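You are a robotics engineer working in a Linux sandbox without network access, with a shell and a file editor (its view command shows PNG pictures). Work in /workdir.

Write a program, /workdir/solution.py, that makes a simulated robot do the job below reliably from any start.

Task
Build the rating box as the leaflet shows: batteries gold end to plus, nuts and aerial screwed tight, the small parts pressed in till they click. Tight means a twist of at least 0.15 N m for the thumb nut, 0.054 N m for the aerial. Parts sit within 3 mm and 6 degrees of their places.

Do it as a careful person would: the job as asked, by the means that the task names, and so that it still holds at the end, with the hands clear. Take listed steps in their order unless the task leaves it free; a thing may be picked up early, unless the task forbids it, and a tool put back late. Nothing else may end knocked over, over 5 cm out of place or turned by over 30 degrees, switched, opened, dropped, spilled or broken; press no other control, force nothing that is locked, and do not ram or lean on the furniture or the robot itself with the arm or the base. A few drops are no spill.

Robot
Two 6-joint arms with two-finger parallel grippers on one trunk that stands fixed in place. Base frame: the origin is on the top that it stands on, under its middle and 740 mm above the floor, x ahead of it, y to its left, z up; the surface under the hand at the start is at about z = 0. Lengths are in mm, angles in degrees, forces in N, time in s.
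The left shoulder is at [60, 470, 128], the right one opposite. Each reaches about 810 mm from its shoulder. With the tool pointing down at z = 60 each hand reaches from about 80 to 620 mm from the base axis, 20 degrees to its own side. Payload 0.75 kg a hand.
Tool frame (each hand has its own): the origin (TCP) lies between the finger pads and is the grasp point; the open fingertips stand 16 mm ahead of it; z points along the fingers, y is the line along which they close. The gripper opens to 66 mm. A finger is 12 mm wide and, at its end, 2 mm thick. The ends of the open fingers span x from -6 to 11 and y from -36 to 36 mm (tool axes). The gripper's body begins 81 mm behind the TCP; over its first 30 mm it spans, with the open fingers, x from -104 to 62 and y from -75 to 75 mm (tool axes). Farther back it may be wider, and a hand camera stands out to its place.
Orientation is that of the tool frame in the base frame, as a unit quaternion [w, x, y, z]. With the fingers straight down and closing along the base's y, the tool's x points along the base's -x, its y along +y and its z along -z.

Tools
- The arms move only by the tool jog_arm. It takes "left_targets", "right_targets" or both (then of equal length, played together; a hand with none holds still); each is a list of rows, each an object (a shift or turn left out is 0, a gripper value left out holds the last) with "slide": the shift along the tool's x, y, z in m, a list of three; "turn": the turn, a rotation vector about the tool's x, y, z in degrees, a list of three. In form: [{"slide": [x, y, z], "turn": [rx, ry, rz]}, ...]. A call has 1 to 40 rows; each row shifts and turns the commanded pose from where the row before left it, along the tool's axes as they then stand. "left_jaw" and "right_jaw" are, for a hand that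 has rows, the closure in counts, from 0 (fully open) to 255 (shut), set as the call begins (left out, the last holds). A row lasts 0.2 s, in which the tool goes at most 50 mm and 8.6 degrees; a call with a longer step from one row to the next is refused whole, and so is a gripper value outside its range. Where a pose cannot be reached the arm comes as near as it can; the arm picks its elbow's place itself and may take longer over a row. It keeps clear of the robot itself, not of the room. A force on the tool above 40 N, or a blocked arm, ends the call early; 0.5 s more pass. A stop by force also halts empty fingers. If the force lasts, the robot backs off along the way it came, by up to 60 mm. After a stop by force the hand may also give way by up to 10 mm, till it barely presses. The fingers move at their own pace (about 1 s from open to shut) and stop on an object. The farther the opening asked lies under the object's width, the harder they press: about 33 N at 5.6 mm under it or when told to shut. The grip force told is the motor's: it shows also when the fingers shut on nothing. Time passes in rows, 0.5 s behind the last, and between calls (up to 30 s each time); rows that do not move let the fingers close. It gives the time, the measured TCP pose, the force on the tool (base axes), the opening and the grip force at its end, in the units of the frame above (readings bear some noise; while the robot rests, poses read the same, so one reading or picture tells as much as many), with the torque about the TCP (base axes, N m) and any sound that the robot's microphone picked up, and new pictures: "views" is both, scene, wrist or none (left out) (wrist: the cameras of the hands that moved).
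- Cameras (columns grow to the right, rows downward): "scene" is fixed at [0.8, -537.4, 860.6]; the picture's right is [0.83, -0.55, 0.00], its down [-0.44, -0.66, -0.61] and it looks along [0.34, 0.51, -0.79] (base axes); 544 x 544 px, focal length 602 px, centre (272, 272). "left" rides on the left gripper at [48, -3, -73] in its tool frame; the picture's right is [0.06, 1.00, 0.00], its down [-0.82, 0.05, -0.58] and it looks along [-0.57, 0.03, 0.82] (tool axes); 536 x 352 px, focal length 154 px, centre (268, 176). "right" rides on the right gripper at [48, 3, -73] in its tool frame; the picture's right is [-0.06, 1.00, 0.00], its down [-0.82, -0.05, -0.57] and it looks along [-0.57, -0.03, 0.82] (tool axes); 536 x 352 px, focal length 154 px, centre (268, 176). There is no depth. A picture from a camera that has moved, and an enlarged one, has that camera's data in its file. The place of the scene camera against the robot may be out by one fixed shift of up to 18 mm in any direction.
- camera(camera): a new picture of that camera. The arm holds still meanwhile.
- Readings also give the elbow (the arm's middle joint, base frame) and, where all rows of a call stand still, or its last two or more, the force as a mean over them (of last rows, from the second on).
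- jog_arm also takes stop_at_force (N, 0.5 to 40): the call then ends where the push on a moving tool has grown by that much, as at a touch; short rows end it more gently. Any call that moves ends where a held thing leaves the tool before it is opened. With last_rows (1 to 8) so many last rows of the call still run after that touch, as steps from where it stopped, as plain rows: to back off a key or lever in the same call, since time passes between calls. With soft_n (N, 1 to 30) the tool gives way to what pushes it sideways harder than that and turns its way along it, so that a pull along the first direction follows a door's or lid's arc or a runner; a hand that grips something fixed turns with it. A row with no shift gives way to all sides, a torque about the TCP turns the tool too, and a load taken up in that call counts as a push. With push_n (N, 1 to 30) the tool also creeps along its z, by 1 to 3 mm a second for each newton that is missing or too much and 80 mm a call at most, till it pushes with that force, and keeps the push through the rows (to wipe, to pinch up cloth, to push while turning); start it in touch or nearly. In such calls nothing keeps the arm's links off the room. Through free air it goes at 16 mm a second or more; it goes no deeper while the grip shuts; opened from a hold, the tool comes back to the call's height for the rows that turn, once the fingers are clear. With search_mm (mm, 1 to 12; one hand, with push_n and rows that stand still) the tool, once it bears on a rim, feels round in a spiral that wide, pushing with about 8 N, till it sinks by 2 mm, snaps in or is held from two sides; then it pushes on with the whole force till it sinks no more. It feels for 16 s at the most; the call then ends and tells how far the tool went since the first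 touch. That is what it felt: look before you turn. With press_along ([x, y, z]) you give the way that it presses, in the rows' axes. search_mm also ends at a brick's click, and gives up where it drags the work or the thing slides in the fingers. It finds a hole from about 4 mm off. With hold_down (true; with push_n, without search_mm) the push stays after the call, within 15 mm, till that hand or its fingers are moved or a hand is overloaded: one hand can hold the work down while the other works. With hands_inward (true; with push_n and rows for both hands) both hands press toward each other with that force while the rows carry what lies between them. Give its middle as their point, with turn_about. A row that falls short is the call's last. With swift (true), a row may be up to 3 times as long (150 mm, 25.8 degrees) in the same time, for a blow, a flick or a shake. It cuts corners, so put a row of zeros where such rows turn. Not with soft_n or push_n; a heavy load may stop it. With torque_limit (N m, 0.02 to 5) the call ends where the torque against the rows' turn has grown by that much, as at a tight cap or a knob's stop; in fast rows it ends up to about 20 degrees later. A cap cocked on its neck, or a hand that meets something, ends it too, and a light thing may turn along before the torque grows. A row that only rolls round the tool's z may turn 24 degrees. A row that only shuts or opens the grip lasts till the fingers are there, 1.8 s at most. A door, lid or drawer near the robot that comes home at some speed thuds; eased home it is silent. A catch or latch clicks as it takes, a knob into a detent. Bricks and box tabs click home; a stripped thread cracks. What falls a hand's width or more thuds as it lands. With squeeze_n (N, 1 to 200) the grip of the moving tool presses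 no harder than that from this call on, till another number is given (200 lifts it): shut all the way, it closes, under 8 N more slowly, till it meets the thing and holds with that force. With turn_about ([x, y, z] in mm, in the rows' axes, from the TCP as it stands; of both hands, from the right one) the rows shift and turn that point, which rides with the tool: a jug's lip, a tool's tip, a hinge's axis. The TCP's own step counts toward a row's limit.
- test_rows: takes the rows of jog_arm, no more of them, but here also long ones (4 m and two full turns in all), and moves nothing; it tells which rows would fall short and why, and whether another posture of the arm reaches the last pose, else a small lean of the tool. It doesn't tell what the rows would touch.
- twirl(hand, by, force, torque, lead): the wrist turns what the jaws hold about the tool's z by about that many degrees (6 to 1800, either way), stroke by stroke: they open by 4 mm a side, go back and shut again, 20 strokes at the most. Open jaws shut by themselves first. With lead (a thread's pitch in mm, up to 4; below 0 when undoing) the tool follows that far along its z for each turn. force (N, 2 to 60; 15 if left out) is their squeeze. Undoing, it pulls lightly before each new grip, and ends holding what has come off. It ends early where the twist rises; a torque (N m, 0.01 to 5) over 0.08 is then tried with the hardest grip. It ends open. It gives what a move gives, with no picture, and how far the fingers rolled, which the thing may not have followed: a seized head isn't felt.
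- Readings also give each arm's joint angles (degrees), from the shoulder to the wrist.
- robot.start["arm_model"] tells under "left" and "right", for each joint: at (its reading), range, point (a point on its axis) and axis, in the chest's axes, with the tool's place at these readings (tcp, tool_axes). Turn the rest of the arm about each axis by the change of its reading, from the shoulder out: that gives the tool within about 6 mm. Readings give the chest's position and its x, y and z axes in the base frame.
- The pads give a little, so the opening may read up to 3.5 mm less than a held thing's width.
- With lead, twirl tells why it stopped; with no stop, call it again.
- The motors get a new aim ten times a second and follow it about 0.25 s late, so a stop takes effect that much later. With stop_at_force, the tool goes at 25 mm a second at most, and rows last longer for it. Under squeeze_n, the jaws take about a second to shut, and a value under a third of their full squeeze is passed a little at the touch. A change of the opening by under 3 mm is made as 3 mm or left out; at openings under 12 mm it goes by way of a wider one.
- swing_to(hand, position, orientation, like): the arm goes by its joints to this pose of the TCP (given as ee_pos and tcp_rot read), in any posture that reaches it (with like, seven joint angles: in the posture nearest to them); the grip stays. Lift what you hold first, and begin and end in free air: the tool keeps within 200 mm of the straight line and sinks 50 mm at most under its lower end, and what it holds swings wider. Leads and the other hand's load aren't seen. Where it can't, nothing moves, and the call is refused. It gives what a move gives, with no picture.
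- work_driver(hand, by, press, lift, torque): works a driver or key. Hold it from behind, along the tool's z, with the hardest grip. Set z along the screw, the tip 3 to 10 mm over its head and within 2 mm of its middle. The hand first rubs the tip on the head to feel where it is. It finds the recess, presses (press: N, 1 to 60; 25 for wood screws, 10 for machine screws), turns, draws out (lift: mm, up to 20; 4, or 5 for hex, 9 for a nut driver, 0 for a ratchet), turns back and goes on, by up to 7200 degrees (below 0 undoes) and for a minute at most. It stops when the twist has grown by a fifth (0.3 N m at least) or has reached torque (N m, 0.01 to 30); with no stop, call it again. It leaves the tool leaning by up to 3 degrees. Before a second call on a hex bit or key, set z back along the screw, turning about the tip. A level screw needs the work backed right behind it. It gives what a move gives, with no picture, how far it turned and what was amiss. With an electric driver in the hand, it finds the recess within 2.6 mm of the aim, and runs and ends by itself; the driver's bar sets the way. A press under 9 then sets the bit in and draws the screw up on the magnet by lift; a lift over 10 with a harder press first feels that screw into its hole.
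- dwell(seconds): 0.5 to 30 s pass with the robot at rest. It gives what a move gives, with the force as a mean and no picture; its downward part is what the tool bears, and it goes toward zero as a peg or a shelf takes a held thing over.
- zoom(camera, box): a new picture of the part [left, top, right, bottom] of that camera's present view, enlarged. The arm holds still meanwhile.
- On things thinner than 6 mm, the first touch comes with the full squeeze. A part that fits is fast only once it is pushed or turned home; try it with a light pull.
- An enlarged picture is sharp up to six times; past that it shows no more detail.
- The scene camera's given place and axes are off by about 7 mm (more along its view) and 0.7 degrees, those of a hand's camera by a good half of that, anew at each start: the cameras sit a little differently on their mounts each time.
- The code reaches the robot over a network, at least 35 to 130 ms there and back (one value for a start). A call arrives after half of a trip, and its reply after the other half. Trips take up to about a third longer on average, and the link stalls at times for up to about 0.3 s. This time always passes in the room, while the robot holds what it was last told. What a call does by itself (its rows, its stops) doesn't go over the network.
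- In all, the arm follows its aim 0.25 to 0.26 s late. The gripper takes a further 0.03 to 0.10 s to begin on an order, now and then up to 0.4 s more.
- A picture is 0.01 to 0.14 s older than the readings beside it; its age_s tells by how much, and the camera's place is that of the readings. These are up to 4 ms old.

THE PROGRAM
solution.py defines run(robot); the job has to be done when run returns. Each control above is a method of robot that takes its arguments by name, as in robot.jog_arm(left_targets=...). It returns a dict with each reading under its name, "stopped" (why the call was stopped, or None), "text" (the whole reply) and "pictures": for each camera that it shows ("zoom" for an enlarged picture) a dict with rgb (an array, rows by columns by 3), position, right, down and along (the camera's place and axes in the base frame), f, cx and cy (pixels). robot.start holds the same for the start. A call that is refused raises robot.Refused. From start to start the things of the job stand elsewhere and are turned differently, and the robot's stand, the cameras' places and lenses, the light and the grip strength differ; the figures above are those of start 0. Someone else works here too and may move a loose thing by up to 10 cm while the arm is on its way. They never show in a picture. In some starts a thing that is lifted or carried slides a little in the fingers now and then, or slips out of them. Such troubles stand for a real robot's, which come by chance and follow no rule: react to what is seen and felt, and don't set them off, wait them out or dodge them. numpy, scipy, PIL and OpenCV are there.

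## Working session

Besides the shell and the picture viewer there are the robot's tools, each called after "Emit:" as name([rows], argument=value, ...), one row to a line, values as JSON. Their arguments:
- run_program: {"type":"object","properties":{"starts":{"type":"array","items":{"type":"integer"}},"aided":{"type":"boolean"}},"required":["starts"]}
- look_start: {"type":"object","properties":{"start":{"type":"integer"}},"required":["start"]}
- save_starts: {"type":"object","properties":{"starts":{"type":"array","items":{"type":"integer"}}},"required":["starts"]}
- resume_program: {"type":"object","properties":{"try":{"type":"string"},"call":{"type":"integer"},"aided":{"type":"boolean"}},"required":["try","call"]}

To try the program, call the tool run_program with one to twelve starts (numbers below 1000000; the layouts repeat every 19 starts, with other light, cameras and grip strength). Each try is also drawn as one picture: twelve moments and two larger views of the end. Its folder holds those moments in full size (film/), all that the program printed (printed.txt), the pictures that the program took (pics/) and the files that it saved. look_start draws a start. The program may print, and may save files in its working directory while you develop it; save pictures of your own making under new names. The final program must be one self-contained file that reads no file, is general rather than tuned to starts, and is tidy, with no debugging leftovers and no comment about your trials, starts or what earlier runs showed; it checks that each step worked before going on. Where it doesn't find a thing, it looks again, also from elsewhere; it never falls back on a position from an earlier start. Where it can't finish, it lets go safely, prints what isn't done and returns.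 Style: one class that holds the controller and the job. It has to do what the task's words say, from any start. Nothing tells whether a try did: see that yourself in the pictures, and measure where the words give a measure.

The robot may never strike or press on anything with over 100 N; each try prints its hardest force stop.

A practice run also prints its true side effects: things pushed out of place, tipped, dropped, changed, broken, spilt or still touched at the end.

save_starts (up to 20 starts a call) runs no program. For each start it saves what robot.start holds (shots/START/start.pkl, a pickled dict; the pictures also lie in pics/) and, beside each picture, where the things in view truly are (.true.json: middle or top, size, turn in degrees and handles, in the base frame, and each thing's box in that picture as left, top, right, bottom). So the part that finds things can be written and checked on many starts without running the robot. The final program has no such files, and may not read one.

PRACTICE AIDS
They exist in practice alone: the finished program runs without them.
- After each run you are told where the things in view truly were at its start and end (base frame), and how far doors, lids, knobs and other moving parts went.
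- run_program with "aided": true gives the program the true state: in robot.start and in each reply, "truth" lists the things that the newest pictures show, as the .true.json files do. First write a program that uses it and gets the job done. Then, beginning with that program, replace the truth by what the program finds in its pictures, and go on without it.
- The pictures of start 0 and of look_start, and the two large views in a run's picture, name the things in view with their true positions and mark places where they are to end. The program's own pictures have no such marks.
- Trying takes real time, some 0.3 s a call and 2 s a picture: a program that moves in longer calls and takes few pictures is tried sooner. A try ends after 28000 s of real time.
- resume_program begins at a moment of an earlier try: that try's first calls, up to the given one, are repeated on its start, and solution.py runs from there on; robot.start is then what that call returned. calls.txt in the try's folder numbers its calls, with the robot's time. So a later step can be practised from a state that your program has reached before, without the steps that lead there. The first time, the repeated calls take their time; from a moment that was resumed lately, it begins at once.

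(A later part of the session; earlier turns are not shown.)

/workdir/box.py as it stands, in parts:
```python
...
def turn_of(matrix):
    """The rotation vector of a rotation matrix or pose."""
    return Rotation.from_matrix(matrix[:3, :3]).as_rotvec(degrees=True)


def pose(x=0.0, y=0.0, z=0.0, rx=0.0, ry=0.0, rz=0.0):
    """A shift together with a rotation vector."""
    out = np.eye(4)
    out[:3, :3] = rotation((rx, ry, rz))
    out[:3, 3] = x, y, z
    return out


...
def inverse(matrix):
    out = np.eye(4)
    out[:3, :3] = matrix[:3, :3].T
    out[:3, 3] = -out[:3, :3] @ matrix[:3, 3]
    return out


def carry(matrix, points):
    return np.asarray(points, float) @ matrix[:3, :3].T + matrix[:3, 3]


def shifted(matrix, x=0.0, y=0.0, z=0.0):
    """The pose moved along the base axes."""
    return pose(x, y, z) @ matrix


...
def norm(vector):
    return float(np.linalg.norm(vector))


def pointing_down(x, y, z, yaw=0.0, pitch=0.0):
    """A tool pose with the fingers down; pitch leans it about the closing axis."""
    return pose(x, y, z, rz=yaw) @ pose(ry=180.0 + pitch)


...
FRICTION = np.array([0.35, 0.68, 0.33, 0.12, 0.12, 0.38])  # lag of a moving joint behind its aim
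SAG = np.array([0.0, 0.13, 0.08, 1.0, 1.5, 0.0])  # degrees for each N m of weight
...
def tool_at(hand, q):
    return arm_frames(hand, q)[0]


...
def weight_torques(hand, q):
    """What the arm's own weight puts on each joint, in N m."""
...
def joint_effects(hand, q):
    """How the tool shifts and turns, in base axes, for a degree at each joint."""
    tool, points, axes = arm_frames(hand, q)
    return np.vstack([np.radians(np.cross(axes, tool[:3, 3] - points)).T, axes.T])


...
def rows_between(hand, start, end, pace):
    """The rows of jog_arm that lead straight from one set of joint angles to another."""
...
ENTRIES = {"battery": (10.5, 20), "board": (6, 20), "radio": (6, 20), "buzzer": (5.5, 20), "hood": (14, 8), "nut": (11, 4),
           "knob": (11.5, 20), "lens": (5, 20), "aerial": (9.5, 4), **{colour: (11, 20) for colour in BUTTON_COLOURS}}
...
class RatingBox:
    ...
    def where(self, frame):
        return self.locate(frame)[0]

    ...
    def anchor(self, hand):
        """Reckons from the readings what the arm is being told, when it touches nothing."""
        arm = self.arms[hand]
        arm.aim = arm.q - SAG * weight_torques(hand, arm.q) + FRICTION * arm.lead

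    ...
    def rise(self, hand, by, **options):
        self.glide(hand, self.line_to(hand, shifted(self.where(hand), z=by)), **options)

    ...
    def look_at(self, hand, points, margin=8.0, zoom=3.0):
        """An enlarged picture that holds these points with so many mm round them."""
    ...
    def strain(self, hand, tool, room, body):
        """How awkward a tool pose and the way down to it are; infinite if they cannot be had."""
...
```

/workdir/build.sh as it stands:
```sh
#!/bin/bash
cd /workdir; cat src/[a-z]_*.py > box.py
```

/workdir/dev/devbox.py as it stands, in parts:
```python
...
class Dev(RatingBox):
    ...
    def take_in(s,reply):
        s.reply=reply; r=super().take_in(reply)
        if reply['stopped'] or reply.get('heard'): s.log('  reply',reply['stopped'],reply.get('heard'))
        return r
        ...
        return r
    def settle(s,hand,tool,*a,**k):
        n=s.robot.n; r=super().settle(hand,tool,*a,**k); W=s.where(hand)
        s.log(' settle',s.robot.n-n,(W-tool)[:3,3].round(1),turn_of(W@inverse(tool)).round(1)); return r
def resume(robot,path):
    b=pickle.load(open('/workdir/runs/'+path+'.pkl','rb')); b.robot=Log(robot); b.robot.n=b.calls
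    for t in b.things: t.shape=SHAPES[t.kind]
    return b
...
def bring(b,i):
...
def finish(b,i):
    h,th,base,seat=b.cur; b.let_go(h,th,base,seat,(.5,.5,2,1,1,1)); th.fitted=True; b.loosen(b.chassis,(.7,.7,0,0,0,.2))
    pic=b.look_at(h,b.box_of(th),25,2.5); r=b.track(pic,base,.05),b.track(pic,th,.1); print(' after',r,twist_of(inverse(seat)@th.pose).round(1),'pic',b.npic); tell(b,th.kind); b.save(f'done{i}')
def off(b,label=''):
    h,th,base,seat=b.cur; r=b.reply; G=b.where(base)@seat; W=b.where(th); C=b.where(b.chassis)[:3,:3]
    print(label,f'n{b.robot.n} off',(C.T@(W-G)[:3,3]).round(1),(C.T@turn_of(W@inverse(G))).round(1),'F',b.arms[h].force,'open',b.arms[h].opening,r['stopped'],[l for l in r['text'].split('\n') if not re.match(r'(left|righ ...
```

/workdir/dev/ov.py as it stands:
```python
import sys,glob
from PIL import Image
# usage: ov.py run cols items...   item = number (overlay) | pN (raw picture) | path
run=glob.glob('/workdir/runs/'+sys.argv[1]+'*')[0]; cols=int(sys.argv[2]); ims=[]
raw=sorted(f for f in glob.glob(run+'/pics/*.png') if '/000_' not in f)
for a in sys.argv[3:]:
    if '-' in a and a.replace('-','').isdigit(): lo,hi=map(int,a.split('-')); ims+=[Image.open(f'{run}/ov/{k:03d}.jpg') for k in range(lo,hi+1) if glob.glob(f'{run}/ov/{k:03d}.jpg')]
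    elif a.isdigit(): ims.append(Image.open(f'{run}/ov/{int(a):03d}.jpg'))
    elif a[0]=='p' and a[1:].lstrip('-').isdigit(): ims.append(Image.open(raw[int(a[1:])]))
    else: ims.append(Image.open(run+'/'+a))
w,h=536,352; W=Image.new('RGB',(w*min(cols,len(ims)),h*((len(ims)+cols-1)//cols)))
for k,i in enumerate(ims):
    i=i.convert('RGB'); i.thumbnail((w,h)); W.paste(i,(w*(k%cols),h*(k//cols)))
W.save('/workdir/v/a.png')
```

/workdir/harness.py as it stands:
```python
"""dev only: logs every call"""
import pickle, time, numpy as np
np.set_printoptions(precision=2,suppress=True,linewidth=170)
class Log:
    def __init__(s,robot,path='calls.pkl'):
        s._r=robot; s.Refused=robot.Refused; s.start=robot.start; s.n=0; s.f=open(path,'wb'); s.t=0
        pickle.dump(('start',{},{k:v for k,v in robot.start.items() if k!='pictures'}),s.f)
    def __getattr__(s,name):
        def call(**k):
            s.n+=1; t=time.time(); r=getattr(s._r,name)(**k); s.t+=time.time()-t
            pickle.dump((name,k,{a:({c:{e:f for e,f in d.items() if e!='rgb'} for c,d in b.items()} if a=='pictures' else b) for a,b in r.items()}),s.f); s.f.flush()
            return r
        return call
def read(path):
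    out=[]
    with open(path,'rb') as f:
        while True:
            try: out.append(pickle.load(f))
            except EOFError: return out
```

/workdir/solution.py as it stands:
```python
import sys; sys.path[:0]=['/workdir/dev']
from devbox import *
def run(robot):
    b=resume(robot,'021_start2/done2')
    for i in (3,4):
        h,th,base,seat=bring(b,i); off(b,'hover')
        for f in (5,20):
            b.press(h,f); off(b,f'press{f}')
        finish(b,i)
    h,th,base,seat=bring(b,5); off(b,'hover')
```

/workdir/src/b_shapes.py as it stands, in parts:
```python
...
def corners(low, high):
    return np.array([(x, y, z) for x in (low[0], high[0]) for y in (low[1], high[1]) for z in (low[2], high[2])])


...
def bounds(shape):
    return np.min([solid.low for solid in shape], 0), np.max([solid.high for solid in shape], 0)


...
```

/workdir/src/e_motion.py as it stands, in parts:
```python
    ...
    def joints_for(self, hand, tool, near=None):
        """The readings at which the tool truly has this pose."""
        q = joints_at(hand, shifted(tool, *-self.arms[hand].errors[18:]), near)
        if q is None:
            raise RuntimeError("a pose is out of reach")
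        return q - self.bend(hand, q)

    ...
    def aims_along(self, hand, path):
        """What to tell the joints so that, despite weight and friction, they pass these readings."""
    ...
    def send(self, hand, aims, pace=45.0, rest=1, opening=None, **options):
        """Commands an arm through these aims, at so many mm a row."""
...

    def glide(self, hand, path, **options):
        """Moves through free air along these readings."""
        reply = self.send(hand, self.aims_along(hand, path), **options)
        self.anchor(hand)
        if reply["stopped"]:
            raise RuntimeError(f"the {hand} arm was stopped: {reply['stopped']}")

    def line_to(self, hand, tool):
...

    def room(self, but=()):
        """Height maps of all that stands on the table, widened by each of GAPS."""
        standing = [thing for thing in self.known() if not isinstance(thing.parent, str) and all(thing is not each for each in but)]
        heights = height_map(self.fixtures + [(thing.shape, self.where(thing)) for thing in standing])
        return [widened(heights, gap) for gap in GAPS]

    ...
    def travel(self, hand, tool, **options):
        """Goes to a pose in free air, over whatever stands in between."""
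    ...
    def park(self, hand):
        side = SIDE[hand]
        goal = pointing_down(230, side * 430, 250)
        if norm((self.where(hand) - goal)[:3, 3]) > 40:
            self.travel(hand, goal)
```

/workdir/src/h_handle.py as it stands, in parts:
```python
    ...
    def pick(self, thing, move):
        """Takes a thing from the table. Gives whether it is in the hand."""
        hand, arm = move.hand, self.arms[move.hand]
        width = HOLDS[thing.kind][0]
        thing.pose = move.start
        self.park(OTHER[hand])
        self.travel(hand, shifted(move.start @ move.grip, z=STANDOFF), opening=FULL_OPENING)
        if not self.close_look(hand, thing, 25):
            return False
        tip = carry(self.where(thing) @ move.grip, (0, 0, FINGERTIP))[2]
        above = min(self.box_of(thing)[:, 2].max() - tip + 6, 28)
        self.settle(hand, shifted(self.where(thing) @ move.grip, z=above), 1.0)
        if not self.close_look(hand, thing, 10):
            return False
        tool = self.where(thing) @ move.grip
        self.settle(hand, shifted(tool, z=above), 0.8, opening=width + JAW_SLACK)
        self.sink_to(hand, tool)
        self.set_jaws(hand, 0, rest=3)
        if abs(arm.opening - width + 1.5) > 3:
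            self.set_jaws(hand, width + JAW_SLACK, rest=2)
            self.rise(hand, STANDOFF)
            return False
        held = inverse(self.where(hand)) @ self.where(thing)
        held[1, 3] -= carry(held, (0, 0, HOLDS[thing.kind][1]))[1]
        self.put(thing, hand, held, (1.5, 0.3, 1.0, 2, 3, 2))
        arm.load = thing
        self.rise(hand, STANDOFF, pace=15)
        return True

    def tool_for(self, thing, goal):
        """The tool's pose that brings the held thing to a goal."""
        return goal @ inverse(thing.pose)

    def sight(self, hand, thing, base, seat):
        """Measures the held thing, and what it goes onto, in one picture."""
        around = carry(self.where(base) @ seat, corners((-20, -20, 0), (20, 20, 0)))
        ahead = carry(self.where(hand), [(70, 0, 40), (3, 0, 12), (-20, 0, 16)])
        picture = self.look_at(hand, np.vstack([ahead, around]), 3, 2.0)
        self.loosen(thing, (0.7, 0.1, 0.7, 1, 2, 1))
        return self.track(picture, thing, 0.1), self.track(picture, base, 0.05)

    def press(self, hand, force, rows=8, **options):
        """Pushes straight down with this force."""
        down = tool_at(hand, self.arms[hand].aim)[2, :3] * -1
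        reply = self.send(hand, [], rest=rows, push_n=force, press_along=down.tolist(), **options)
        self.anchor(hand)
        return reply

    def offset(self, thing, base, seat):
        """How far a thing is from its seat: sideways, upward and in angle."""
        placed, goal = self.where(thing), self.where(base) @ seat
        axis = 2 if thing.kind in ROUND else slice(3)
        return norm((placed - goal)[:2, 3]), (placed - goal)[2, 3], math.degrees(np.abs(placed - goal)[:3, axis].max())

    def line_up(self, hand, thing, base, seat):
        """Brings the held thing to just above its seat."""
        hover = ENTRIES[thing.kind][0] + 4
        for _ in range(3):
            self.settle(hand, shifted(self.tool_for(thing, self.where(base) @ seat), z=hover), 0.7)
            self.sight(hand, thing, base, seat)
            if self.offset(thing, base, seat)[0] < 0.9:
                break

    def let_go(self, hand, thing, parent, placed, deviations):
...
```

```bash
cd /workdir; ls runs; for r in 017 018 019 020; do echo == $r; cat runs/${r}*/solution.py | head -40 | cut -c1-220; head -c 1500 runs/${r}*/printed.txt; done
```

```text
002_start1
003_start3
004_start3
005_start3
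006_start3
007_start3
008_start3
009_start3
010_start3
011_start3
012_start3
013_start0
014_start1
014_start10
014_start14
014_start15
014_start17
014_start18
014_start2
014_start4
014_start5
014_start6
014_start7
014_start8
015_start0
015_start3
016_start18
016_start2
017_start2
018_start2
019_start2
020_start2
021_start2
022_start2
023_start2
024_start2
== 017
import sys; sys.path[:0]=['/workdir/dev']
from devbox import *
def run(robot):
    b=resume(robot,'016_start2/surveyed')
    kind,base,seat=STEPS[0]; th=b.things[3]; base=b.chassis
    m=b.plan(th,b.where(base)@seat); h=m.hand; seat=inverse(b.where(base))@m.goal
    ok=b.pick(th,m); state(b,h,f'pick {ok}')
    if not ok: return
    b.travel(h,shifted(b.tool_for(th,m.goal),z=STANDOFF))
    print(b.sight(h,th,base,seat))
    b.settle(h,shifted(b.tool_for(th,b.where(base)@seat),z=20))
    print(b.sight(h,th,base,seat)); b.save('hover'); state(b,h); print(th.pose.round(2))
pick True n50 F[-0.6 -0.7 -1.5] open 12.8 stop None sound None part@chassis [210.6 -76.4  56.   -2.7 -82.7  -2.9]
(True, True)
(True, True)
 n57 F[ 0.6  1.1 -0.6] open 12.8 stop None sound None part@chassis [-109.     0.4   37.6 -127.1    0.6 -127.5]
[[-0.08  0.    1.    3.65]
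 [ 0.    1.   -0.   -0.02]
 [-1.    0.   -0.08 11.81]
 [ 0.    0.    0.    1.  ]]
== 018
import sys; sys.path[:0]=['/workdir/dev']
from devbox import *
def run(robot):
    b=resume(robot,'017_start2/hover'); h='left'; arm=b.arms[h]; rng=np.random.default_rng(0)
    b.rise(h,40)
    for place in (b.where(h),pointing_down(330,250,100,80)):
      b.travel(h,place)
      for name,swings,pace,rest in (('A',(2.2,2.2,-1.6,-1.6,1.05,1.05),12,1),('B',(2.2,2.2,-1.6,-1.6,1.05,1.05),3,1),('C',(0,0),3,1),('D',(2.2,2.2,-1.6,-1.6,1.05,1.05),40,2),('E',(2.5,2.5,2.5,-1,-1,-1),5,1)):
        E=[];D=[]
        for k in range(7):
            tool=shifted(place,*rng.uniform(-1.5,1.5,3))
            goal, above,low = (b.joints_for(h, shifted(tool, z=lift), arm.q) for lift in (0, 10,-7))
            up=np.clip((above-goal)/.25,-1,1); idle=FRICTION*(1-np.abs(up)); sag=SAG*weight_torques(h,goal)
            top=above-sag+FRICTION*up
            rows=[]
            for a in [top+s*idle for s in swings]: rows+=rows_between(h,arm.aim,a,20); arm.aim=a
            a=goal-sag-FRICTION*up; rows+=rows_between(h,arm.aim,a,pace); arm.aim=a
            b.take_in(b.robot.jog_arm(left_targets=rows+[{}]*rest)); e=(b.where(h)-tool)[:3,3]; E.append(e)
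            b.send(h,[low-sag-FRICTION*up],pace=2); D.append((b.where(h)-tool)[:3,3]+(0,0,7))
        E=np.array(E);D=np.array(D); print(name,'mean',E.mean(0),'sd',E.std(0),'low sd',D.std(0),'drift',(D-E).mean(0),(D-E).std(0))
      print(up)
A mean [-1.52  0.7  -2.32] sd [0.56 0.68 0.5 ] low sd [0.54 0.29 1.49] drift [ 0.28 -0.19  2.15] [0.33 0.71 1.61]
B mean [-2.   -0.34  0.77] sd [0.67 0.37 2.81] low sd [0.6  0.36 0.83] drift [-0.19  0.45 -1.1 ] [0.21 0.16 2.35]
C mean [-1.9  -0.27  2.1 ] sd [0.72 0.74 1.9 ] low sd [0.75 0.53 1.58] drift [-0.   -0.12  0.56] [0.29 0.61 1.19]
D mean [-2.43 -0.24  3.62] sd [0.8  0.64 2.36] low sd [0.75 0.46 1.27] drift [ 0.15 -0.12  0.39] [0.4  0.54 2.82]
E mean [-1.04  0.17  4.22] sd [0.49 0.45 0.32] low sd [0.69 0.38 1.49] drift [ 0.02 -0.07  1.03] [0.48 0.5  1.63]
[ 0.    1.   -1.    0.01  1.    0.4 ]
A mean [-0.57 -2.01  0.16] sd [0.38 0.71 0.48] low sd [0.39 0.55 0.57] drift [ 0.17 -0.13  0.19] [0.39 0.35 0.68]
B mean [ 0.04 -2.47  0.98] sd [0.51 0.69 0.69] low sd [0.71 0.43 0.66] drift [0.21 0.03 0.86] [0.53 0.43 0.59]
C mean [ 2.11 -1.48  1.66] sd [0.62 0.97 0.73] low sd [0.75 0.61 0.47] drift [ 0.32 -0.21  1.32] [0.52 0.43 1.04]
D mean [ 2.88 -2.26  3.09] sd [0.71 0.6  0.26] low sd [0.7  0.55 0.6 ] drift [ 0.22 -0.02  0.72] [0.32 0.15 0.58]
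E mean [ 5.37 -0.64  3.71] sd [0.5  0.45 0.34] low sd [0.54 0.35 0.53] drift [ 0.2  -0.27  0.46] [0.19 0.14 0.46]
[ 0. -1. -1. -0.  1.  0.]
== 019
import sys; sys.path[:0]=['/workdir/dev']
from devbox import *
def run(robot):
    b=resume(robot,'017_start2/hover'); h='left'; arm=b.arms[h]; th=arm.load; base=b.chassis
    b.sight(h,th,base,STEPS[0][2])
    b.rise(h,30); W=b.where(base)
    b.travel(h,shifted(b.tool_for(th,W@pose(-108,0,19)@pose(ry=90)@pose(rz=180)),z=50,y=0)); b.sight(h,th,base,STEPS[0][2])
    b.travel(h,pointing_down(250,300,200)); b.look_at(h,b.box_of(th)); b.track(b.pic,th,.1)
    for k,(x,yaw,p) in enumerate(((CELLS[0],0,-25),(CELLS[0],90,0),(CELLS[0],90,20))):
        c=carry(W,(x,0,15)); b.travel('right',pointing_down(*c,yaw,p)@pose(-25,0,-75))
        pic=b.look_at('right',carry(W,corners((x-35,-12,9),(x+35,12,25))),3); b.track(pic,base,.05)
    b.park('right')
== 020
import sys; sys.path[:0]=['/workdir/dev']
from devbox import *
def run(robot):
    b=resume(robot,'016_start2/surveyed')
    h,th,base,seat=bring(b,0,16); off(b,'hover'); tell(b,'battery')
    for dz in (8,3):
        b.lower(h,shifted(b.tool_for(th,b.where(base)@seat),z=dz)); off(b,f'low{dz}')
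    for f in (8,20):
        b.press(h,f); off(b,f'press{f}')
    b.sight(h,th,base,seat); off(b,'seen'); tell(b,'battery')
    b.set_jaws(h,24,rest=2); b.rise(h,40); tell(b,'battery'); b.look_at(h,carry(b.where(base)@seat,[(0,0,-25),(0,0,25)]),10)
battery left final True pick True opening 12.8
[(True, True), (True, True), (True, True)] in hand [ 0.7 -0.1 -1.   0.  -1.2  0.3]
hover n56 off [-0.9 -0.4 14.9] [-0.1 -0.1 -0.1] F [ 0.  -0.9  0.1] open 12.8 None []
  chassis [296.0, 46.0, 33.0] 90.0 | battery [-109.    0.   33.] 0.0 10 | battery [ 209. -126.   15.] 176.0 10 
low8 n58 off [ 0.1 -0.6 12.3] [0.1 0.1 0. ] F [0.8 0.  0.6] open 12.8 None []
low3 n59 off [0.6 0.2 6.9] [ 0.   0.1 -0.1] F [-0.2  1.7  6. ] open 12.8 None []
press8 n60 off [0.6 0.3 6.5] [-0.   0.1 -0.1] F [-1.8  3.3  7.8] open 12.8 None []
press20 n61 off [0.2 0.2 1.6] [-0.4  0.7 -0.1] F [-3.9  8.5 19.3] open 12.8 None ['heard: snap']
seen n62 off [-0.6  0.1  2.3] [-0.9 -2.5 -0.2] F [-3.9  8.5 19.3] open 12.8 None ['heard: snap']
  chassis [296.0, 46.0, 33.0] 90.0 | battery [-109.    1.   21.] 0.0 11 | battery [ 209. -126.   15.] 176.0 10 
  chassis [296.0, 46.0, 33.0] 90.0 | battery [-108.    1.   21.] 0.0 11 | battery [ 209. -126.   15.] 176.0 10 
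```

```bash
cd /workdir; cat > solution.py <<'E'
import sys; sys.path[:0]=['/workdir/dev']
from devbox import *
def run(robot):
    b=resume(robot,'021_start2/hover3'); h='left'; arm=b.arms[h]; b.rise(h,50)
    f=open('exp.txt','w')
    def go(rows,label=''):
        r=b.take_in(b.robot.jog_arm(left_targets=rows)); print(label,arm.q.round(2),r['left_ee_pos'],r['left_wrist_force'],file=f)
    def sl(*v): return {'slide':(np.array(v)/1000).tolist()}
    go([sl(0,10,0),sl(0,10,0),{}],'pre')
    for k in range(12): go([sl(0,.3,0),{}],'A')
    for k in range(6): go([sl(0,-15,0),{},sl(0,15,0),{}],'C1')
    for k in range(6): go([sl(0,-3,0)]*5+[{}]+[sl(0,3,0)]*5+[{}],'C2')
    for k in range(6): go([sl(0,0,-15),{},sl(0,0,15),{}],'C3')
    for k in range(3): go([{}],'Z')
    b.anchor(h); a=arm.aim.copy(); e=np.eye(6)[0]
    def jj(*path,label='',rest=1):
        rows=[]
        for p in path: rows+=rows_between(h,arm.aim,p,45); arm.aim=p
        go(rows+[{}]*rest,label)
    jj(a+2*e,label='pre')
    for k in range(10): jj(arm.aim+.05*e,label='B')
    a=arm.aim
    for k in range(6): jj(a-2*e,a-2*e,a,label='D')
    for k in range(6): jj(a-2*e,a-2*e,a-e,a-.5*e,a-.2*e,a,label='E')
    for k in range(6): jj(a-2,a-2,a,label='F')
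    for k in range(6): jj(a-2,a-2,a-1,a-.5,a-.2,a,label='G')
E
```

```text
(no output)
```

Emit:
resume_program(try="021_start2", call=133)

```text
start 2: the program ran to its end; ended at 363 s after 70 calls; force stops 0; side effects: rating radio is still touched; picture: runs/025_start2/film.png
truly, at the start (base frame, mm): rating box chassis middle [296.0, 46.0, 33.0], turned 90.0 degrees; circuit board middle [232.0, 347.0, 22.0], turned -108.0 degrees; rating box hood middle [393.0, 8.0, 28.0], turned 89.0 degrees; battery middle [373.0, 258.0, 15.0], turned -94.0 degrees; battery middle [423.0, 255.0, 15.0], turned -94.0 degrees; radio module middle [356.0, 328.0, 8.0], turned 180.0 degrees; buzzer middle [468.0, 161.0, 8.0], turned 106.0 degrees; thumb nut middle [134.0, -181.0, 9.0], turned -107.0 degrees; thumb nut middle [282.0, -194.0, 9.0], turned -138.0 degrees; red push button middle [337.0, -233.0, 12.0], turned 146.0 degrees; orange push button middle [92.0, -297.0, 12.0], turned 159.0 degrees; yellow push button middle [410.0, -228.0, 12.0], turned 18.0 degrees; green push button middle [196.0, 2.0, 12.0], turned -51.0 degrees; blue push button middle [503.0, -268.0, 12.0], turned 147.0 degrees; volume knob middle [312.0, -350.0, 9.0], turned 124.0 degrees; lamp lens middle [226.0, -312.0, 10.0], turned 95.0 degrees
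truly, at the end (base frame, mm): rating box chassis middle [296.0, 46.0, 33.0], turned 90.0 degrees; circuit board middle [297.0, 105.0, 24.0], turned 90.0 degrees; rating box hood middle [393.0, 8.0, 28.0], turned 89.0 degrees; battery middle [295.0, -62.0, 21.0], turned 90.0 degrees; battery middle [296.0, 2.0, 21.0], turned 89.0 degrees; radio module middle [308.0, 67.0, 105.0], turned 85.0 degrees; buzzer middle [468.0, 161.0, 8.0], turned 106.0 degrees; thumb nut middle [134.0, -181.0, 9.0], turned -107.0 degrees; thumb nut middle [282.0, -194.0, 9.0], turned -138.0 degrees; red push button middle [337.0, -233.0, 12.0], turned 146.0 degrees; orange push button middle [92.0, -297.0, 12.0], turned 159.0 degrees; yellow push button middle [410.0, -228.0, 12.0], turned 18.0 degrees; green push button middle [196.0, 2.0, 12.0], turned -51.0 degrees; blue push button middle [503.0, -268.0, 12.0], turned 147.0 degrees; volume knob middle [312.0, -350.0, 9.0], turned 124.0 degrees; lamp lens middle [226.0, -312.0, 10.0], turned 95.0 degrees
```

```bash
cd /workdir; cat runs/025*/exp.txt
```

```text
pre [ 57.04  23.48  79.31  -0.58  75.98 -37.29] [317.9, 75.9, 113.4] [-0.9, 1.9, -1.4]
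A [ 57.03  23.5   79.2   -0.59  76.06 -37.3 ] [318.1, 75.8, 113.7] [-1.5, 2.1, -1.2]
A [ 57.02  23.51  79.14  -0.59  76.17 -37.3 ] [318.1, 75.9, 114.0] [-0.9, 1.3, 0.0]
A [ 57.02  23.51  79.11  -0.59  76.16 -37.3 ] [318.2, 75.8, 114.1] [-1.6, 1.6, -0.5]
A [ 56.98  23.87  78.75  -0.55  76.23 -37.32] [319.1, 74.8, 113.1] [-1.6, 1.8, -1.7]
A [ 56.98  23.88  78.73  -0.55  76.22 -37.32] [319.2, 74.7, 113.1] [-2.0, 2.4, -0.9]
A [ 56.94  23.91  78.64  -0.53  76.31 -37.45] [319.4, 74.7, 113.3] [-2.5, 2.2, 0.1]
A [ 56.9   23.9   78.62  -0.47  76.3  -37.48] [319.6, 74.7, 113.4] [-1.6, 2.5, -1.4]
A [ 56.92  23.95  78.39  -0.51  76.54 -37.47] [319.7, 74.4, 114.2] [-1.4, 1.6, -0.4]
A [ 56.91  23.95  78.38  -0.51  76.53 -37.47] [319.8, 74.4, 114.2] [-1.8, 1.8, -0.4]
A [ 56.88  23.96  78.36  -0.51  76.53 -37.54] [320.1, 74.4, 114.3] [-2.3, 1.4, -0.8]
A [ 56.69  23.99  78.3   -0.52  76.58 -37.68] [321.5, 75.3, 114.4] [-1.5, 2.2, -1.1]
A [ 56.67  24.16  77.99  -0.53  76.69 -37.69] [322.2, 74.6, 114.6] [-1.2, 2.0, -0.8]
C1 [ 56.67  24.01  78.08  -0.53  76.76 -37.69] [321.9, 75.1, 115.3] [-1.7, 2.2, -1.0]
C1 [ 56.73  24.14  78.29  -0.52  76.44 -37.61] [321.5, 74.7, 113.2] [-2.5, 1.8, -0.6]
C1 [ 56.75  24.12  78.28  -0.51  76.46 -37.6 ] [321.3, 74.6, 113.4] [-1.2, 2.7, -0.7]
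C1 [ 56.84  24.06  78.1   -0.52  76.69 -37.5 ] [320.7, 74.2, 114.8] [-1.5, 1.3, -0.3]
C1 [ 56.6   23.96  78.1   -0.53  76.77 -37.72] [322.3, 75.5, 115.6] [-1.3, 2.2, -1.6]
C1 [ 56.66  23.92  78.32  -0.55  76.66 -37.63] [321.6, 75.8, 114.8] [-1.3, 2.4, -0.6]
C2 [ 56.65  23.99  78.39  -0.54  76.48 -37.7 ] [321.8, 75.6, 113.9] [-2.3, 2.1, -0.3]
C2 [ 56.71  24.08  78.35  -0.51  76.43 -37.67] [321.4, 75.0, 113.4] [-1.6, 1.9, -0.4]
C2 [ 56.62  23.95  78.51  -0.51  76.4  -37.77] [321.7, 75.9, 113.6] [-2.0, 1.8, 0.2]
C2 [ 56.74  24.22  78.11  -0.5   76.56 -37.66] [321.5, 74.3, 113.4] [-1.2, 2.3, 0.5]
C2 [ 56.79  24.19  78.12  -0.52  76.58 -37.58] [321.2, 74.2, 113.6] [-1.4, 2.3, -1.0]
C2 [ 56.69  24.09  78.29  -0.52  76.48 -37.68] [321.7, 75.0, 113.6] [-1.6, 2.3, -0.3]
C3 [ 56.72  24.3   77.08  -0.5   76.81 -37.67] [323.8, 71.2, 118.1] [-0.2, -0.7, 1.2]
C3 [ 56.7   24.3   77.39  -0.5   76.68 -37.68] [323.4, 72.1, 116.5] [1.3, 0.4, 1.2]
C3 [ 56.67  24.29  77.57  -0.49  76.59 -37.75] [323.3, 72.6, 115.7] [1.1, -0.8, 0.1]
C3 [ 56.66  24.27  77.44  -0.49  76.81 -37.75] [323.3, 72.9, 116.5] [0.2, -1.1, 0.6]
C3 [ 56.66  24.29  77.61  -0.5   76.49 -37.75] [323.5, 72.6, 115.4] [0.7, -0.7, 0.5]
C3 [ 56.65  24.3   77.13  -0.48  76.92 -37.76] [323.8, 72.0, 117.8] [-0.5, -0.2, 0.3]
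Z [ 56.65  24.29  77.19  -0.48  76.88 -37.76] [323.8, 72.1, 117.6] [-0.7, 0.0, 1.8]
Z [ 56.65  24.3   77.19  -0.48  76.88 -37.76] [323.8, 72.1, 117.5] [-0.7, 0.2, 1.5]
Z [ 56.64  24.31  77.21  -0.48  76.87 -37.76] [323.8, 72.2, 117.3] [-0.6, -0.4, 0.2]
pre [ 58.33  24.34  77.46  -0.56  76.51 -37.76] [312.3, 64.6, 115.8] [0.9, -0.5, 1.2]
B [ 58.35  24.38  77.45  -0.6   76.56 -37.75] [312.2, 64.7, 115.6] [0.6, -0.5, 1.2]
B [ 58.35  24.39  77.46  -0.58  76.59 -37.82] [312.1, 64.8, 115.4] [0.5, -0.6, 0.3]
B [ 58.35  24.4   77.46  -0.58  76.58 -37.82] [312.1, 64.8, 115.3] [-1.8, 0.9, 0.6]
B [ 58.36  24.4   77.49  -0.58  76.59 -37.81] [311.9, 64.9, 115.2] [-0.4, 0.2, -0.1]
B [ 58.47  24.4   77.48  -0.56  76.58 -37.77] [311.1, 64.3, 115.2] [0.0, -0.3, 0.1]
B [ 58.47  24.41  77.48  -0.56  76.58 -37.77] [311.1, 64.3, 115.1] [-0.5, 0.7, -0.2]
B [ 58.5   24.41  77.59  -0.46  76.47 -37.89] [310.5, 64.1, 114.5] [0.5, -1.2, 0.7]
B [ 58.53  24.42  77.6   -0.5   76.47 -37.88] [310.4, 64.1, 114.4] [0.0, 0.1, 0.5]
B [ 58.53  24.43  77.63  -0.49  76.47 -37.88] [310.3, 64.2, 114.2] [0.1, -1.4, 0.7]
B [ 58.58  24.43  77.61  -0.44  76.5  -37.86] [309.8, 63.9, 114.3] [0.3, -0.4, 0.0]
D [ 58.45  24.41  77.68  -0.37  76.64 -37.98] [310.1, 65.0, 114.1] [-0.7, 0.8, 0.1]
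D [ 58.63  24.41  77.68  -0.38  76.64 -38.01] [308.9, 64.3, 114.0] [0.6, 0.2, -0.6]
D [ 58.64  24.43  77.68  -0.45  76.78 -37.96] [308.7, 64.7, 113.9] [-0.7, 1.4, -0.3]
D [ 58.81  24.47  77.73  -0.47  76.7  -37.99] [307.6, 64.0, 113.3] [-0.4, -0.3, 0.5]
D [ 58.77  24.45  77.82  -0.51  76.78 -37.84] [307.6, 64.9, 113.0] [0.1, -0.5, 0.7]
D [ 58.66  24.47  77.79  -0.56  76.7  -37.88] [308.8, 65.1, 113.0] [-0.8, 1.0, 0.1]
E [ 58.56  24.45  77.77  -0.49  76.59 -37.99] [309.6, 65.0, 113.3] [-0.6, 1.1, 0.1]
E [ 58.5   24.51  77.67  -0.43  76.59 -37.9 ] [310.1, 64.7, 113.3] [-0.2, -0.2, 0.7]
E [ 58.53  24.58  77.63  -0.39  77.06 -37.89] [308.9, 65.9, 112.9] [-0.8, 0.8, -0.7]
E [ 58.49  24.57  77.51  -0.38  76.78 -37.91] [310.0, 64.7, 113.6] [-0.7, 0.1, 0.9]
E [ 58.56  24.6   77.52  -0.48  76.81 -37.99] [309.7, 64.7, 113.3] [-0.3, 1.0, 0.2]
E [ 58.38  24.61  77.54  -0.4   76.8  -37.94] [310.7, 65.4, 113.1] [0.6, -0.8, 0.1]
F [ 58.47  24.18  77.1   -0.6   76.88 -38.2 ] [311.6, 63.8, 119.0] [-0.8, 0.4, 0.1]
F [ 58.69  24.42  76.98  -0.69  76.87 -38.48] [310.6, 62.5, 117.6] [0.2, 0.1, 0.9]
F [ 58.63  24.15  77.18  -0.37  76.58 -38.56] [310.1, 62.1, 118.9] [0.3, -0.6, 0.4]
F [ 58.86  24.67  76.89  -0.47  76.79 -38.28] [309.1, 60.9, 116.0] [0.6, 0.2, -0.1]
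F [ 58.77  24.46  76.89  -0.48  77.   -38.32] [309.4, 61.9, 117.8] [0.3, -0.1, 0.2]
F [ 58.29  24.77  76.57  -0.41  76.89 -38.69] [313.5, 62.3, 116.9] [0.0, -0.3, 0.3]
G [ 58.41  24.41  77.02  -0.42  76.69 -38.3 ] [312.0, 62.9, 117.5] [-0.4, 0.3, 0.8]
G [ 58.45  24.3   77.16  -0.5   76.77 -38.46] [311.5, 63.6, 117.7] [0.3, 0.2, -0.3]
G [ 58.51  24.27  77.08  -0.59  76.79 -38.41] [311.5, 63.3, 118.4] [0.3, 0.4, 0.6]
G [ 58.67  24.33  77.03  -0.59  76.9  -38.28] [310.3, 62.7, 118.1] [1.3, -0.1, 0.6]
G [ 58.63  24.09  77.38  -0.36  76.77 -38.38] [309.3, 63.4, 118.3] [0.7, -0.3, 0.6]
G [ 58.77  24.33  77.18  -0.47  76.8  -38.06] [309.0, 62.4, 117.3] [0.3, 0.6, 1.1]
```

```bash
cd /workdir; python - <<'E'
p='/workdir/src/e_motion.py'; s=open(p).read()
a=s.index('    def settle('); b=s.index('    def room(')
s=s[:a]+'''    def alight(self, hand, tool, **options):
        """Comes down onto a pose from above, with no joint left under strain."""
        arm = self.arms[hand]
        goal, above = (self.joints_for(hand, shifted(tool, z=lift), arm.q) for lift in (0, 10))
        top = self.aims_along(hand, [above])[0]
        arm.lead = np.clip((goal - above) / 0.25, -1, 1)
        idle = FRICTION * (1 - np.abs(arm.lead))
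        top += (above - SAG * weight_torques(hand, above) - top) * idle / FRICTION
        shake = [top + swing * idle for swing in (2.2, 2.2, -1.6, -1.6, 1.05, 1.05)]
        self.drift(hand, shake + [goal - SAG * weight_torques(hand, goal) + FRICTION * arm.lead], pace=8, **options)

    def trim(self, hand, tool, within, reach=10.0):
        """Takes out the last sideways error with the wrist alone, while friction holds the large joints still.

        A turn about the upright counts by what it does at this reach.
        """
        arm = self.arms[hand]
        for _ in range(8):
            now = self.where(hand)
            miss = np.append((tool - now)[:2, 3], turn_of(tool @ inverse(now))[2])
            if norm(miss * (1, 1, math.radians(reach))) < within:
                return
            step = np.linalg.solve(joint_effects(hand, arm.q)[[0, 1, 5], 3:], miss)
            step = np.concatenate([np.zeros(3), step * (np.abs(step) * (3.5, 3.5, math.radians(reach)) > within / 2)])
            lead = np.where(step == 0, arm.lead, np.sign(step))
            aim = arm.aim + step + FRICTION * (lead - arm.lead)
            arm.lead = lead
            self.drift(hand, [aim])

    def settle(self, hand, tool, within=0.6, reach=10.0, **options):
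        """Brings the tool exactly to a pose in free air."""
        for _ in range(4):
            self.alight(hand, tool, **options)
            if norm((self.where(hand) - tool)[:3, 3]) < 3:
                break
        self.trim(hand, tool, within, reach)

'''+s[b:]
s=s.replace('''    def glide(self, hand, path, **options):
        """Moves through free air along these readings."""
        reply = self.send(hand, self.aims_along(hand, path), **options)
        self.anchor(hand)
        if reply["stopped"]:
            raise RuntimeError(f"the {hand} arm was stopped: {reply['stopped']}")
''','''    def drift(self, hand, aims, **options):
        """Commands an arm through these aims in free air."""
        reply = self.send(hand, aims, **options)
        self.anchor(hand)
        if reply["stopped"]:
            raise RuntimeError(f"the {hand} arm was stopped: {reply['stopped']}")

    def glide(self, hand, path, **options):
        """Moves through free air along these readings."""
        self.drift(hand, self.aims_along(hand, path), **options)
''')
open(p,'w').write(s)
p='/workdir/src/h_handle.py'; s=open(p).read()
s=s.replace('''        hover = ENTRIES[thing.kind][0] + 4
        for _ in range(3):
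            self.settle(hand, shifted(self.tool_for(thing, self.where(base) @ seat), z=hover), 0.7)
            self.sight(hand, thing, base, seat)
            if self.offset(thing, base, seat)[0] < 0.9:
                break
''','''        reach = bounds(thing.shape)[1][0]
        for attempt in range(4):
            tool = shifted(self.tool_for(thing, self.where(base) @ seat), z=ENTRIES[thing.kind][0] + 3.5)
            if attempt and self.offset(thing, base, seat)[0] < 1.5:
                return self.trim(hand, tool, 0.45, reach)
            self.settle(hand, tool, 1.0, reach)
            self.sight(hand, thing, base, seat)
''').replace('(1.5, 0.3, 1.0, 2, 3, 2))','(1.2, 0.3, 1.0, 1, 1, 1.5))').replace('(0.7, 0.1, 0.7, 1, 2, 1)','(0.7, 0.1, 0.7, 0.3, 0.7, 0.3)')
s=s.replace('z=above), 1.0)','z=above), 2.0)').replace('z=above), 0.8, opening','z=above), 0.6, opening')
open(p,'w').write(s)
E
./build.sh; cat > solution.py <<'E'
import sys; sys.path[:0]=['/workdir/dev']
from devbox import *
def run(robot):
    b=resume(robot,'021_start2/done2')
    for i in (3,4):
        h,th,base,seat=bring(b,i); off(b,'hover')
        for f in (5,20):
            b.press(h,f); off(b,f'press{f}')
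        finish(b,i)
    W=b.where(b.chassis)
    c=carry(W,(152,0,55)); b.travel('left',pointing_down(*c,-60,-40)@pose(-10,0,-50)); pic=b.look_at('left',carry(W,corners((140,-12,30),(164,12,66))),3,5)
    b.park('left')
    c=carry(W,(-152,0,55)); b.travel('right',pointing_down(*c,60,-40)@pose(-10,0,-50)); pic=b.look_at('right',carry(W,corners((-164,-12,30),(-140,12,66))),3,5)
E
```

```text
(no output)
```

Emit:
resume_program(try="021_start2", call=110, aided=true)

```text
start 2: the program ran to its end; ended at 309 s after 69 calls; force stops 0; side effects: none; picture: runs/026_start2/film.png
truly, at the start (base frame, mm): rating box chassis middle [296.0, 46.0, 33.0], turned 90.0 degrees; circuit board middle [232.0, 347.0, 22.0], turned -108.0 degrees; rating box hood middle [393.0, 8.0, 28.0], turned 89.0 degrees; battery middle [373.0, 258.0, 15.0], turned -94.0 degrees; battery middle [423.0, 255.0, 15.0], turned -94.0 degrees; radio module middle [356.0, 328.0, 8.0], turned 180.0 degrees; buzzer middle [468.0, 161.0, 8.0], turned 106.0 degrees; thumb nut middle [134.0, -181.0, 9.0], turned -107.0 degrees; thumb nut middle [282.0, -194.0, 9.0], turned -138.0 degrees; red push button middle [337.0, -233.0, 12.0], turned 146.0 degrees; orange push button middle [92.0, -297.0, 12.0], turned 159.0 degrees; yellow push button middle [410.0, -228.0, 12.0], turned 18.0 degrees; green push button middle [196.0, 2.0, 12.0], turned -51.0 degrees; blue push button middle [503.0, -268.0, 12.0], turned 147.0 degrees; volume knob middle [312.0, -350.0, 9.0], turned 124.0 degrees; lamp lens middle [226.0, -312.0, 10.0], turned 95.0 degrees
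truly, at the end (base frame, mm): rating box chassis middle [296.0, 46.0, 33.0], turned 90.0 degrees; circuit board middle [297.0, 105.0, 24.0], turned 90.0 degrees; rating box hood middle [393.0, 8.0, 28.0], turned 89.0 degrees; battery middle [295.0, -62.0, 21.0], turned 90.0 degrees; battery middle [296.0, 2.0, 21.0], turned 89.0 degrees; radio module middle [297.0, 81.0, 34.0], turned 90.0 degrees; buzzer middle [297.0, 133.0, 32.0], turned 45.0 degrees; thumb nut middle [134.0, -181.0, 9.0], turned -107.0 degrees; thumb nut middle [282.0, -194.0, 9.0], turned -138.0 degrees; red push button middle [337.0, -233.0, 12.0], turned 146.0 degrees; orange push button middle [92.0, -297.0, 12.0], turned 159.0 degrees; yellow push button middle [410.0, -228.0, 12.0], turned 18.0 degrees; green push button middle [196.0, 2.0, 12.0], turned -51.0 degrees; blue push button middle [503.0, -268.0, 12.0], turned 147.0 degrees; volume knob middle [312.0, -350.0, 9.0], turned 124.0 degrees; lamp lens middle [226.0, -312.0, 10.0], turned 95.0 degrees
3 radio left final True pick True opening 20.8 pic 36
(True, True) in hand [ 1.6  0.1 -1.3 -0.5  1.  -1. ] pic 38
hover n136 off [0.1 0.3 6.6] [-0.9 -0.5  0.2] F [-2.2  1.8  1.2] open 20.8 None []
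press5 n137 off [-1.4 -1.2  4.8] [-1.3 -0.2  0.2] F [-0.7  0.1  5.3] open 20.8 None []
press20 n138 off [-1.9 -1.3  4.5] [-1.7  0.4  0.1] F [-6.   6.7 21.3] open 20.8 None []
 after (True, True) [-1.5  0.1  3.4  0.5  5.1  1. ] pic 39
  chassis [296.0, 46.0, 33.0] 90.0 | radio module [34. -1. 34.] 0.0 14 
4 buzzer left final True pick True opening 16.5 pic 41
(True, True) in hand [ 0.1  0.   0.7  0.   4.  -0.2] pic 43
hover n168 off [ 0.1 -0.1  5. ] [ 0.7 -0.4  0.3] F [ 0.1 -0.2  1. ] open 16.5 None []
press5 n169 off [-0.2 -0.6  3.2] [ 0.6 -0.4  0.2] F [-0.9  2.   2.5] open 16.5 None []
press20 n170 off [-0.5 -0.9  2.7] [0.2 0.  0.2] F [-4.7  7.1 17.2] open 16.5 None []
 after (True, True) [ 0.2  0.2  1.2  0.  -0.2  0. ] pic 44
  chassis [296.0, 46.0, 33.0] 90.0 | buzzer [87. -1. 32.] -45.0 0
```

```bash
cd /workdir; grep settle runs/026*/log.txt; python dev/ov.py 026 2 p-2 p-1
```

```text
114  settle 2 [-1.8  0.7 -0. ] [ 0.7  0.8 -0.8]
118  settle 3 [-0.2  0.2 -0.6] [ 0.3 -0.3 -0.1]
127  settle 3 [ 0.4  0.4 -0.5] [ 0.4 -0.3 -0.1]
145  settle 1 [-0.8 -1.   1.8] [-0.2 -0.3 -0.6]
149  settle 3 [-0.1  0.  -1.9] [ 0.2 -0.   0.3]
160  settle 5 [ 0.2 -0.1 -2.7] [-0.   0.2  0.3]
```

View /workdir/v/a.png

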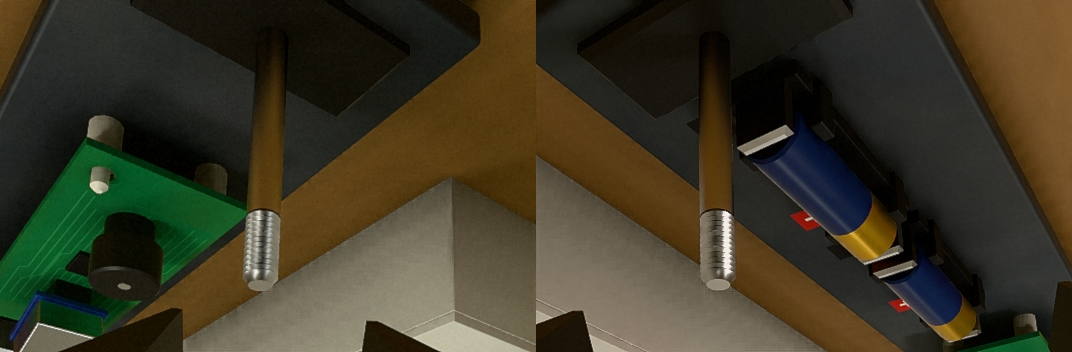

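```bash
cd /workdir; python - <<'E'
p='/workdir/src/e_motion.py'; s=open(p).read()
a=s.index('    def alight('); b=s.index('    def room(')
s=s[:a]+'''    def alight(self, hand, tool, **options):
        """Comes down onto a pose from above, with no joint left under strain."""
        arm = self.arms[hand]
        goal, above = (self.joints_for(hand, shifted(tool, z=lift), arm.q) for lift in (0, 10))
        lead = np.clip((goal - above) / 0.25, -1, 1)
        top, end = (q - SAG * weight_torques(hand, q) for q in (above, goal))
        shake = [top - FRICTION * (lead - swing * (1 - np.abs(lead))) for swing in (2.2, 2.2, -1.6, -1.6, 1.05, 1.05)]
        arm.lead = np.zeros(6)
        self.drift(hand, shake + [end + FRICTION * lead] * 3 + [end], pace=8, **options)

    def fine_step(self, hand, miss):
        """The change of wrist and shoulder that makes up a shift and a roll; friction holds the other joints still."""
        effects = joint_effects(hand, self.arms[hand].q)
        effects[3] = self.where(hand)[:3, 2] @ effects[3:]
        rows, joints = ([0, 1, 2, 3], [1, 3, 4, 5]) if miss[2] else ([0, 1, 3], [3, 4, 5])
        step = np.zeros(6)
        step[joints] = np.linalg.solve(effects[np.ix_(rows, joints)], np.array(miss)[rows])
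        return step

    def trim(self, hand, tool, within, reach=10.0):
        """Takes out the last error of a relaxed arm. A roll counts by what it does at this reach."""
        arm = self.arms[hand]
        levers = np.array([0, 8, 0, 3.5, 3.5, math.radians(reach)])
        for _ in range(10):
            now = self.where(hand)
            x, y, z = (tool - now)[:3, 3]
            step = self.fine_step(hand, (x, y, z * (abs(z) > 1.6), turn_of(inverse(now) @ tool)[2]))
            step *= np.abs(step) * levers > within
            if not step.any():
                return
            self.drift(hand, [arm.aim + step + FRICTION * np.sign(step)] * 3 + [arm.aim + step])

    def settle(self, hand, tool, within=0.5, reach=10.0, **options):
        """Brings the tool exactly to a pose in free air."""
        for _ in range(4):
            self.alight(hand, tool, **options)
            if norm((self.where(hand) - tool)[:3, 3]) < 3.5:
                break
        self.trim(hand, tool, within, reach)

    def dip(self, hand, depth):
        """Takes a relaxed arm straight down by a few mm; it gives softly where it meets something."""
        arm = self.arms[hand]
        step = self.fine_step(hand, (0, 0, -depth, 0))
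        arm.lead = np.clip(step / 0.25, -1, 1)
        taut = arm.aim + FRICTION * arm.lead
        return self.send(hand, [taut + share * step for share in np.linspace(0, 1, 7)], rest=2)

'''+s[b:]
open(p,'w').write(s)
p='/workdir/src/h_handle.py'; s=open(p).read()
s=s.replace("self.trim(hand, tool, 0.45, reach)","self.trim(hand, tool, 0.35, reach)")
a=s.index('    def press('); b=s.index('    def offset(')
s=s[:a]+'''    def press(self, hand, force, rows=8, **options):
        """Pushes down with this force; a firm push leans the way the joints give, so that it bears straight."""
        arm = self.arms[hand]
        effects = joint_effects(hand, arm.q)[:3]
        way = effects @ (SAG * effects[2]) if force > 10 else np.array([0.0, 0.0, 1.0])
        way = -way @ tool_at(hand, arm.aim)[:3, :3] / norm(way)
        reply = self.send(hand, [], rest=rows, push_n=force, press_along=way.tolist(), **options)
        self.anchor(hand)
        return reply

'''+s[b:]
open(p,'w').write(s)
E
./build.sh; cat > solution.py <<'E'
import sys; sys.path[:0]=['/workdir/dev']
from devbox import *
def run(robot):
    b=resume(robot,'021_start2/done2')
    for i in (3,4):
        h,th,base,seat=bring(b,i); off(b,'hover')
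        b.dip(h,b.offset(th,base,seat)[1]-ENTRIES[th.kind][0]+4); off(b,'dip')
        for f in (5,12,25):
            b.press(h,f); off(b,f'press{f}')
        finish(b,i)
E
```

```text
(no output)
```

Emit:
resume_program(try="021_start2", call=110, aided=true)

```text
start 2: the program ran to its end; ended at 311 s after 57 calls; force stops 0; side effects: none; picture: runs/027_start2/film.png
truly, at the start (base frame, mm): rating box chassis middle [296.0, 46.0, 33.0], turned 90.0 degrees; circuit board middle [232.0, 347.0, 22.0], turned -108.0 degrees; rating box hood middle [393.0, 8.0, 28.0], turned 89.0 degrees; battery middle [373.0, 258.0, 15.0], turned -94.0 degrees; battery middle [423.0, 255.0, 15.0], turned -94.0 degrees; radio module middle [356.0, 328.0, 8.0], turned 180.0 degrees; buzzer middle [468.0, 161.0, 8.0], turned 106.0 degrees; thumb nut middle [134.0, -181.0, 9.0], turned -107.0 degrees; thumb nut middle [282.0, -194.0, 9.0], turned -138.0 degrees; red push button middle [337.0, -233.0, 12.0], turned 146.0 degrees; orange push button middle [92.0, -297.0, 12.0], turned 159.0 degrees; yellow push button middle [410.0, -228.0, 12.0], turned 18.0 degrees; green push button middle [196.0, 2.0, 12.0], turned -51.0 degrees; blue push button middle [503.0, -268.0, 12.0], turned 147.0 degrees; volume knob middle [312.0, -350.0, 9.0], turned 124.0 degrees; lamp lens middle [226.0, -312.0, 10.0], turned 95.0 degrees
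truly, at the end (base frame, mm): rating box chassis middle [296.0, 46.0, 33.0], turned 90.0 degrees; circuit board middle [295.0, 106.0, 24.0], turned 90.0 degrees; rating box hood middle [393.0, 8.0, 28.0], turned 89.0 degrees; battery middle [295.0, -62.0, 21.0], turned 90.0 degrees; battery middle [296.0, 2.0, 21.0], turned 89.0 degrees; radio module middle [295.0, 82.0, 34.0], turned 90.0 degrees; buzzer middle [296.0, 134.0, 31.0], turned 40.0 degrees; thumb nut middle [134.0, -181.0, 9.0], turned -107.0 degrees; thumb nut middle [282.0, -194.0, 9.0], turned -138.0 degrees; red push button middle [337.0, -233.0, 12.0], turned 146.0 degrees; orange push button middle [92.0, -297.0, 12.0], turned 159.0 degrees; yellow push button middle [410.0, -228.0, 12.0], turned 18.0 degrees; green push button middle [196.0, 2.0, 12.0], turned -51.0 degrees; blue push button middle [503.0, -268.0, 12.0], turned 147.0 degrees; volume knob middle [312.0, -350.0, 9.0], turned 124.0 degrees; lamp lens middle [226.0, -312.0, 10.0], turned 95.0 degrees
3 radio left final True pick True opening 20.8 pic 36
(True, True) in hand [ 0.4  0.4 -1.1  0.3  1.1  0. ] pic 38
hover n135 off [-1.2  1.8 10.1] [1.2 0.1 0.5] F [-0.3 -1.  -0.7] open 20.8 None []
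dip n136 off [-1.9  0.6  4.6] [ 1.1 -0.   0.4] F [-0.9  1.7  5.2] open 20.8 None []
press5 n137 off [-2.   0.4  4.6] [ 1.  -0.   0.5] F [-0.8  2.2  5.9] open 20.8 None []
press12 n138 off [-2.4  0.3  4.5] [0.7 0.5 0.4] F [-1.   1.8 12.7] open 20.8 None []
press25 n139 off [-2.3 -0.1 -1.5] [-0.5  2.4  0.6] F [-0.7  2.3 24.5] open 20.9 None []
 after (True, False) [0. 0. 0. 0. 0. 0.] pic 39
  chassis [296.0, 46.0, 33.0] 90.0 | radio module [36.  1. 34.] 0.0 14 
4 buzzer left final True pick True opening 16.5 pic 41
(True, True) in hand [-0.2  0.   0.1  0.3  3.7  0.1] pic 43
hover n159 off [0.2 0.3 8.5] [ 0.2 -0.6 -0.3] F [ 0.2 -1.1 -0.8] open 16.5 None []
dip n160 off [1.  0.4 0.7] [ 0.6 -1.1 -0.3] F [-0.3  0.9  1. ] open 16.5 None []
press5 n161 off [ 0.5 -0.2 -0.2] [ 0.5 -1.  -0.2] F [-1.4  1.6  6.1] open 16.5 None []
press12 n162 off [ 0.3 -0.  -1.2] [ 0.1 -0.5 -0.3] F [-1.   1.5 14.4] open 16.5 None ['heard: snap']
press25 n163 off [-0.5 -0.7 -3.1] [-1.6  1.6 -0.2] F [-2.7  1.2 28.6] open 16.5 None []
 after (True, True) [-0.1  0.1 -0.5 -0.4  2.8  0. ] pic 44
  chassis [296.0, 46.0, 33.0] 90.0 | buzzer [88.  0. 31.] -50.0 0
```

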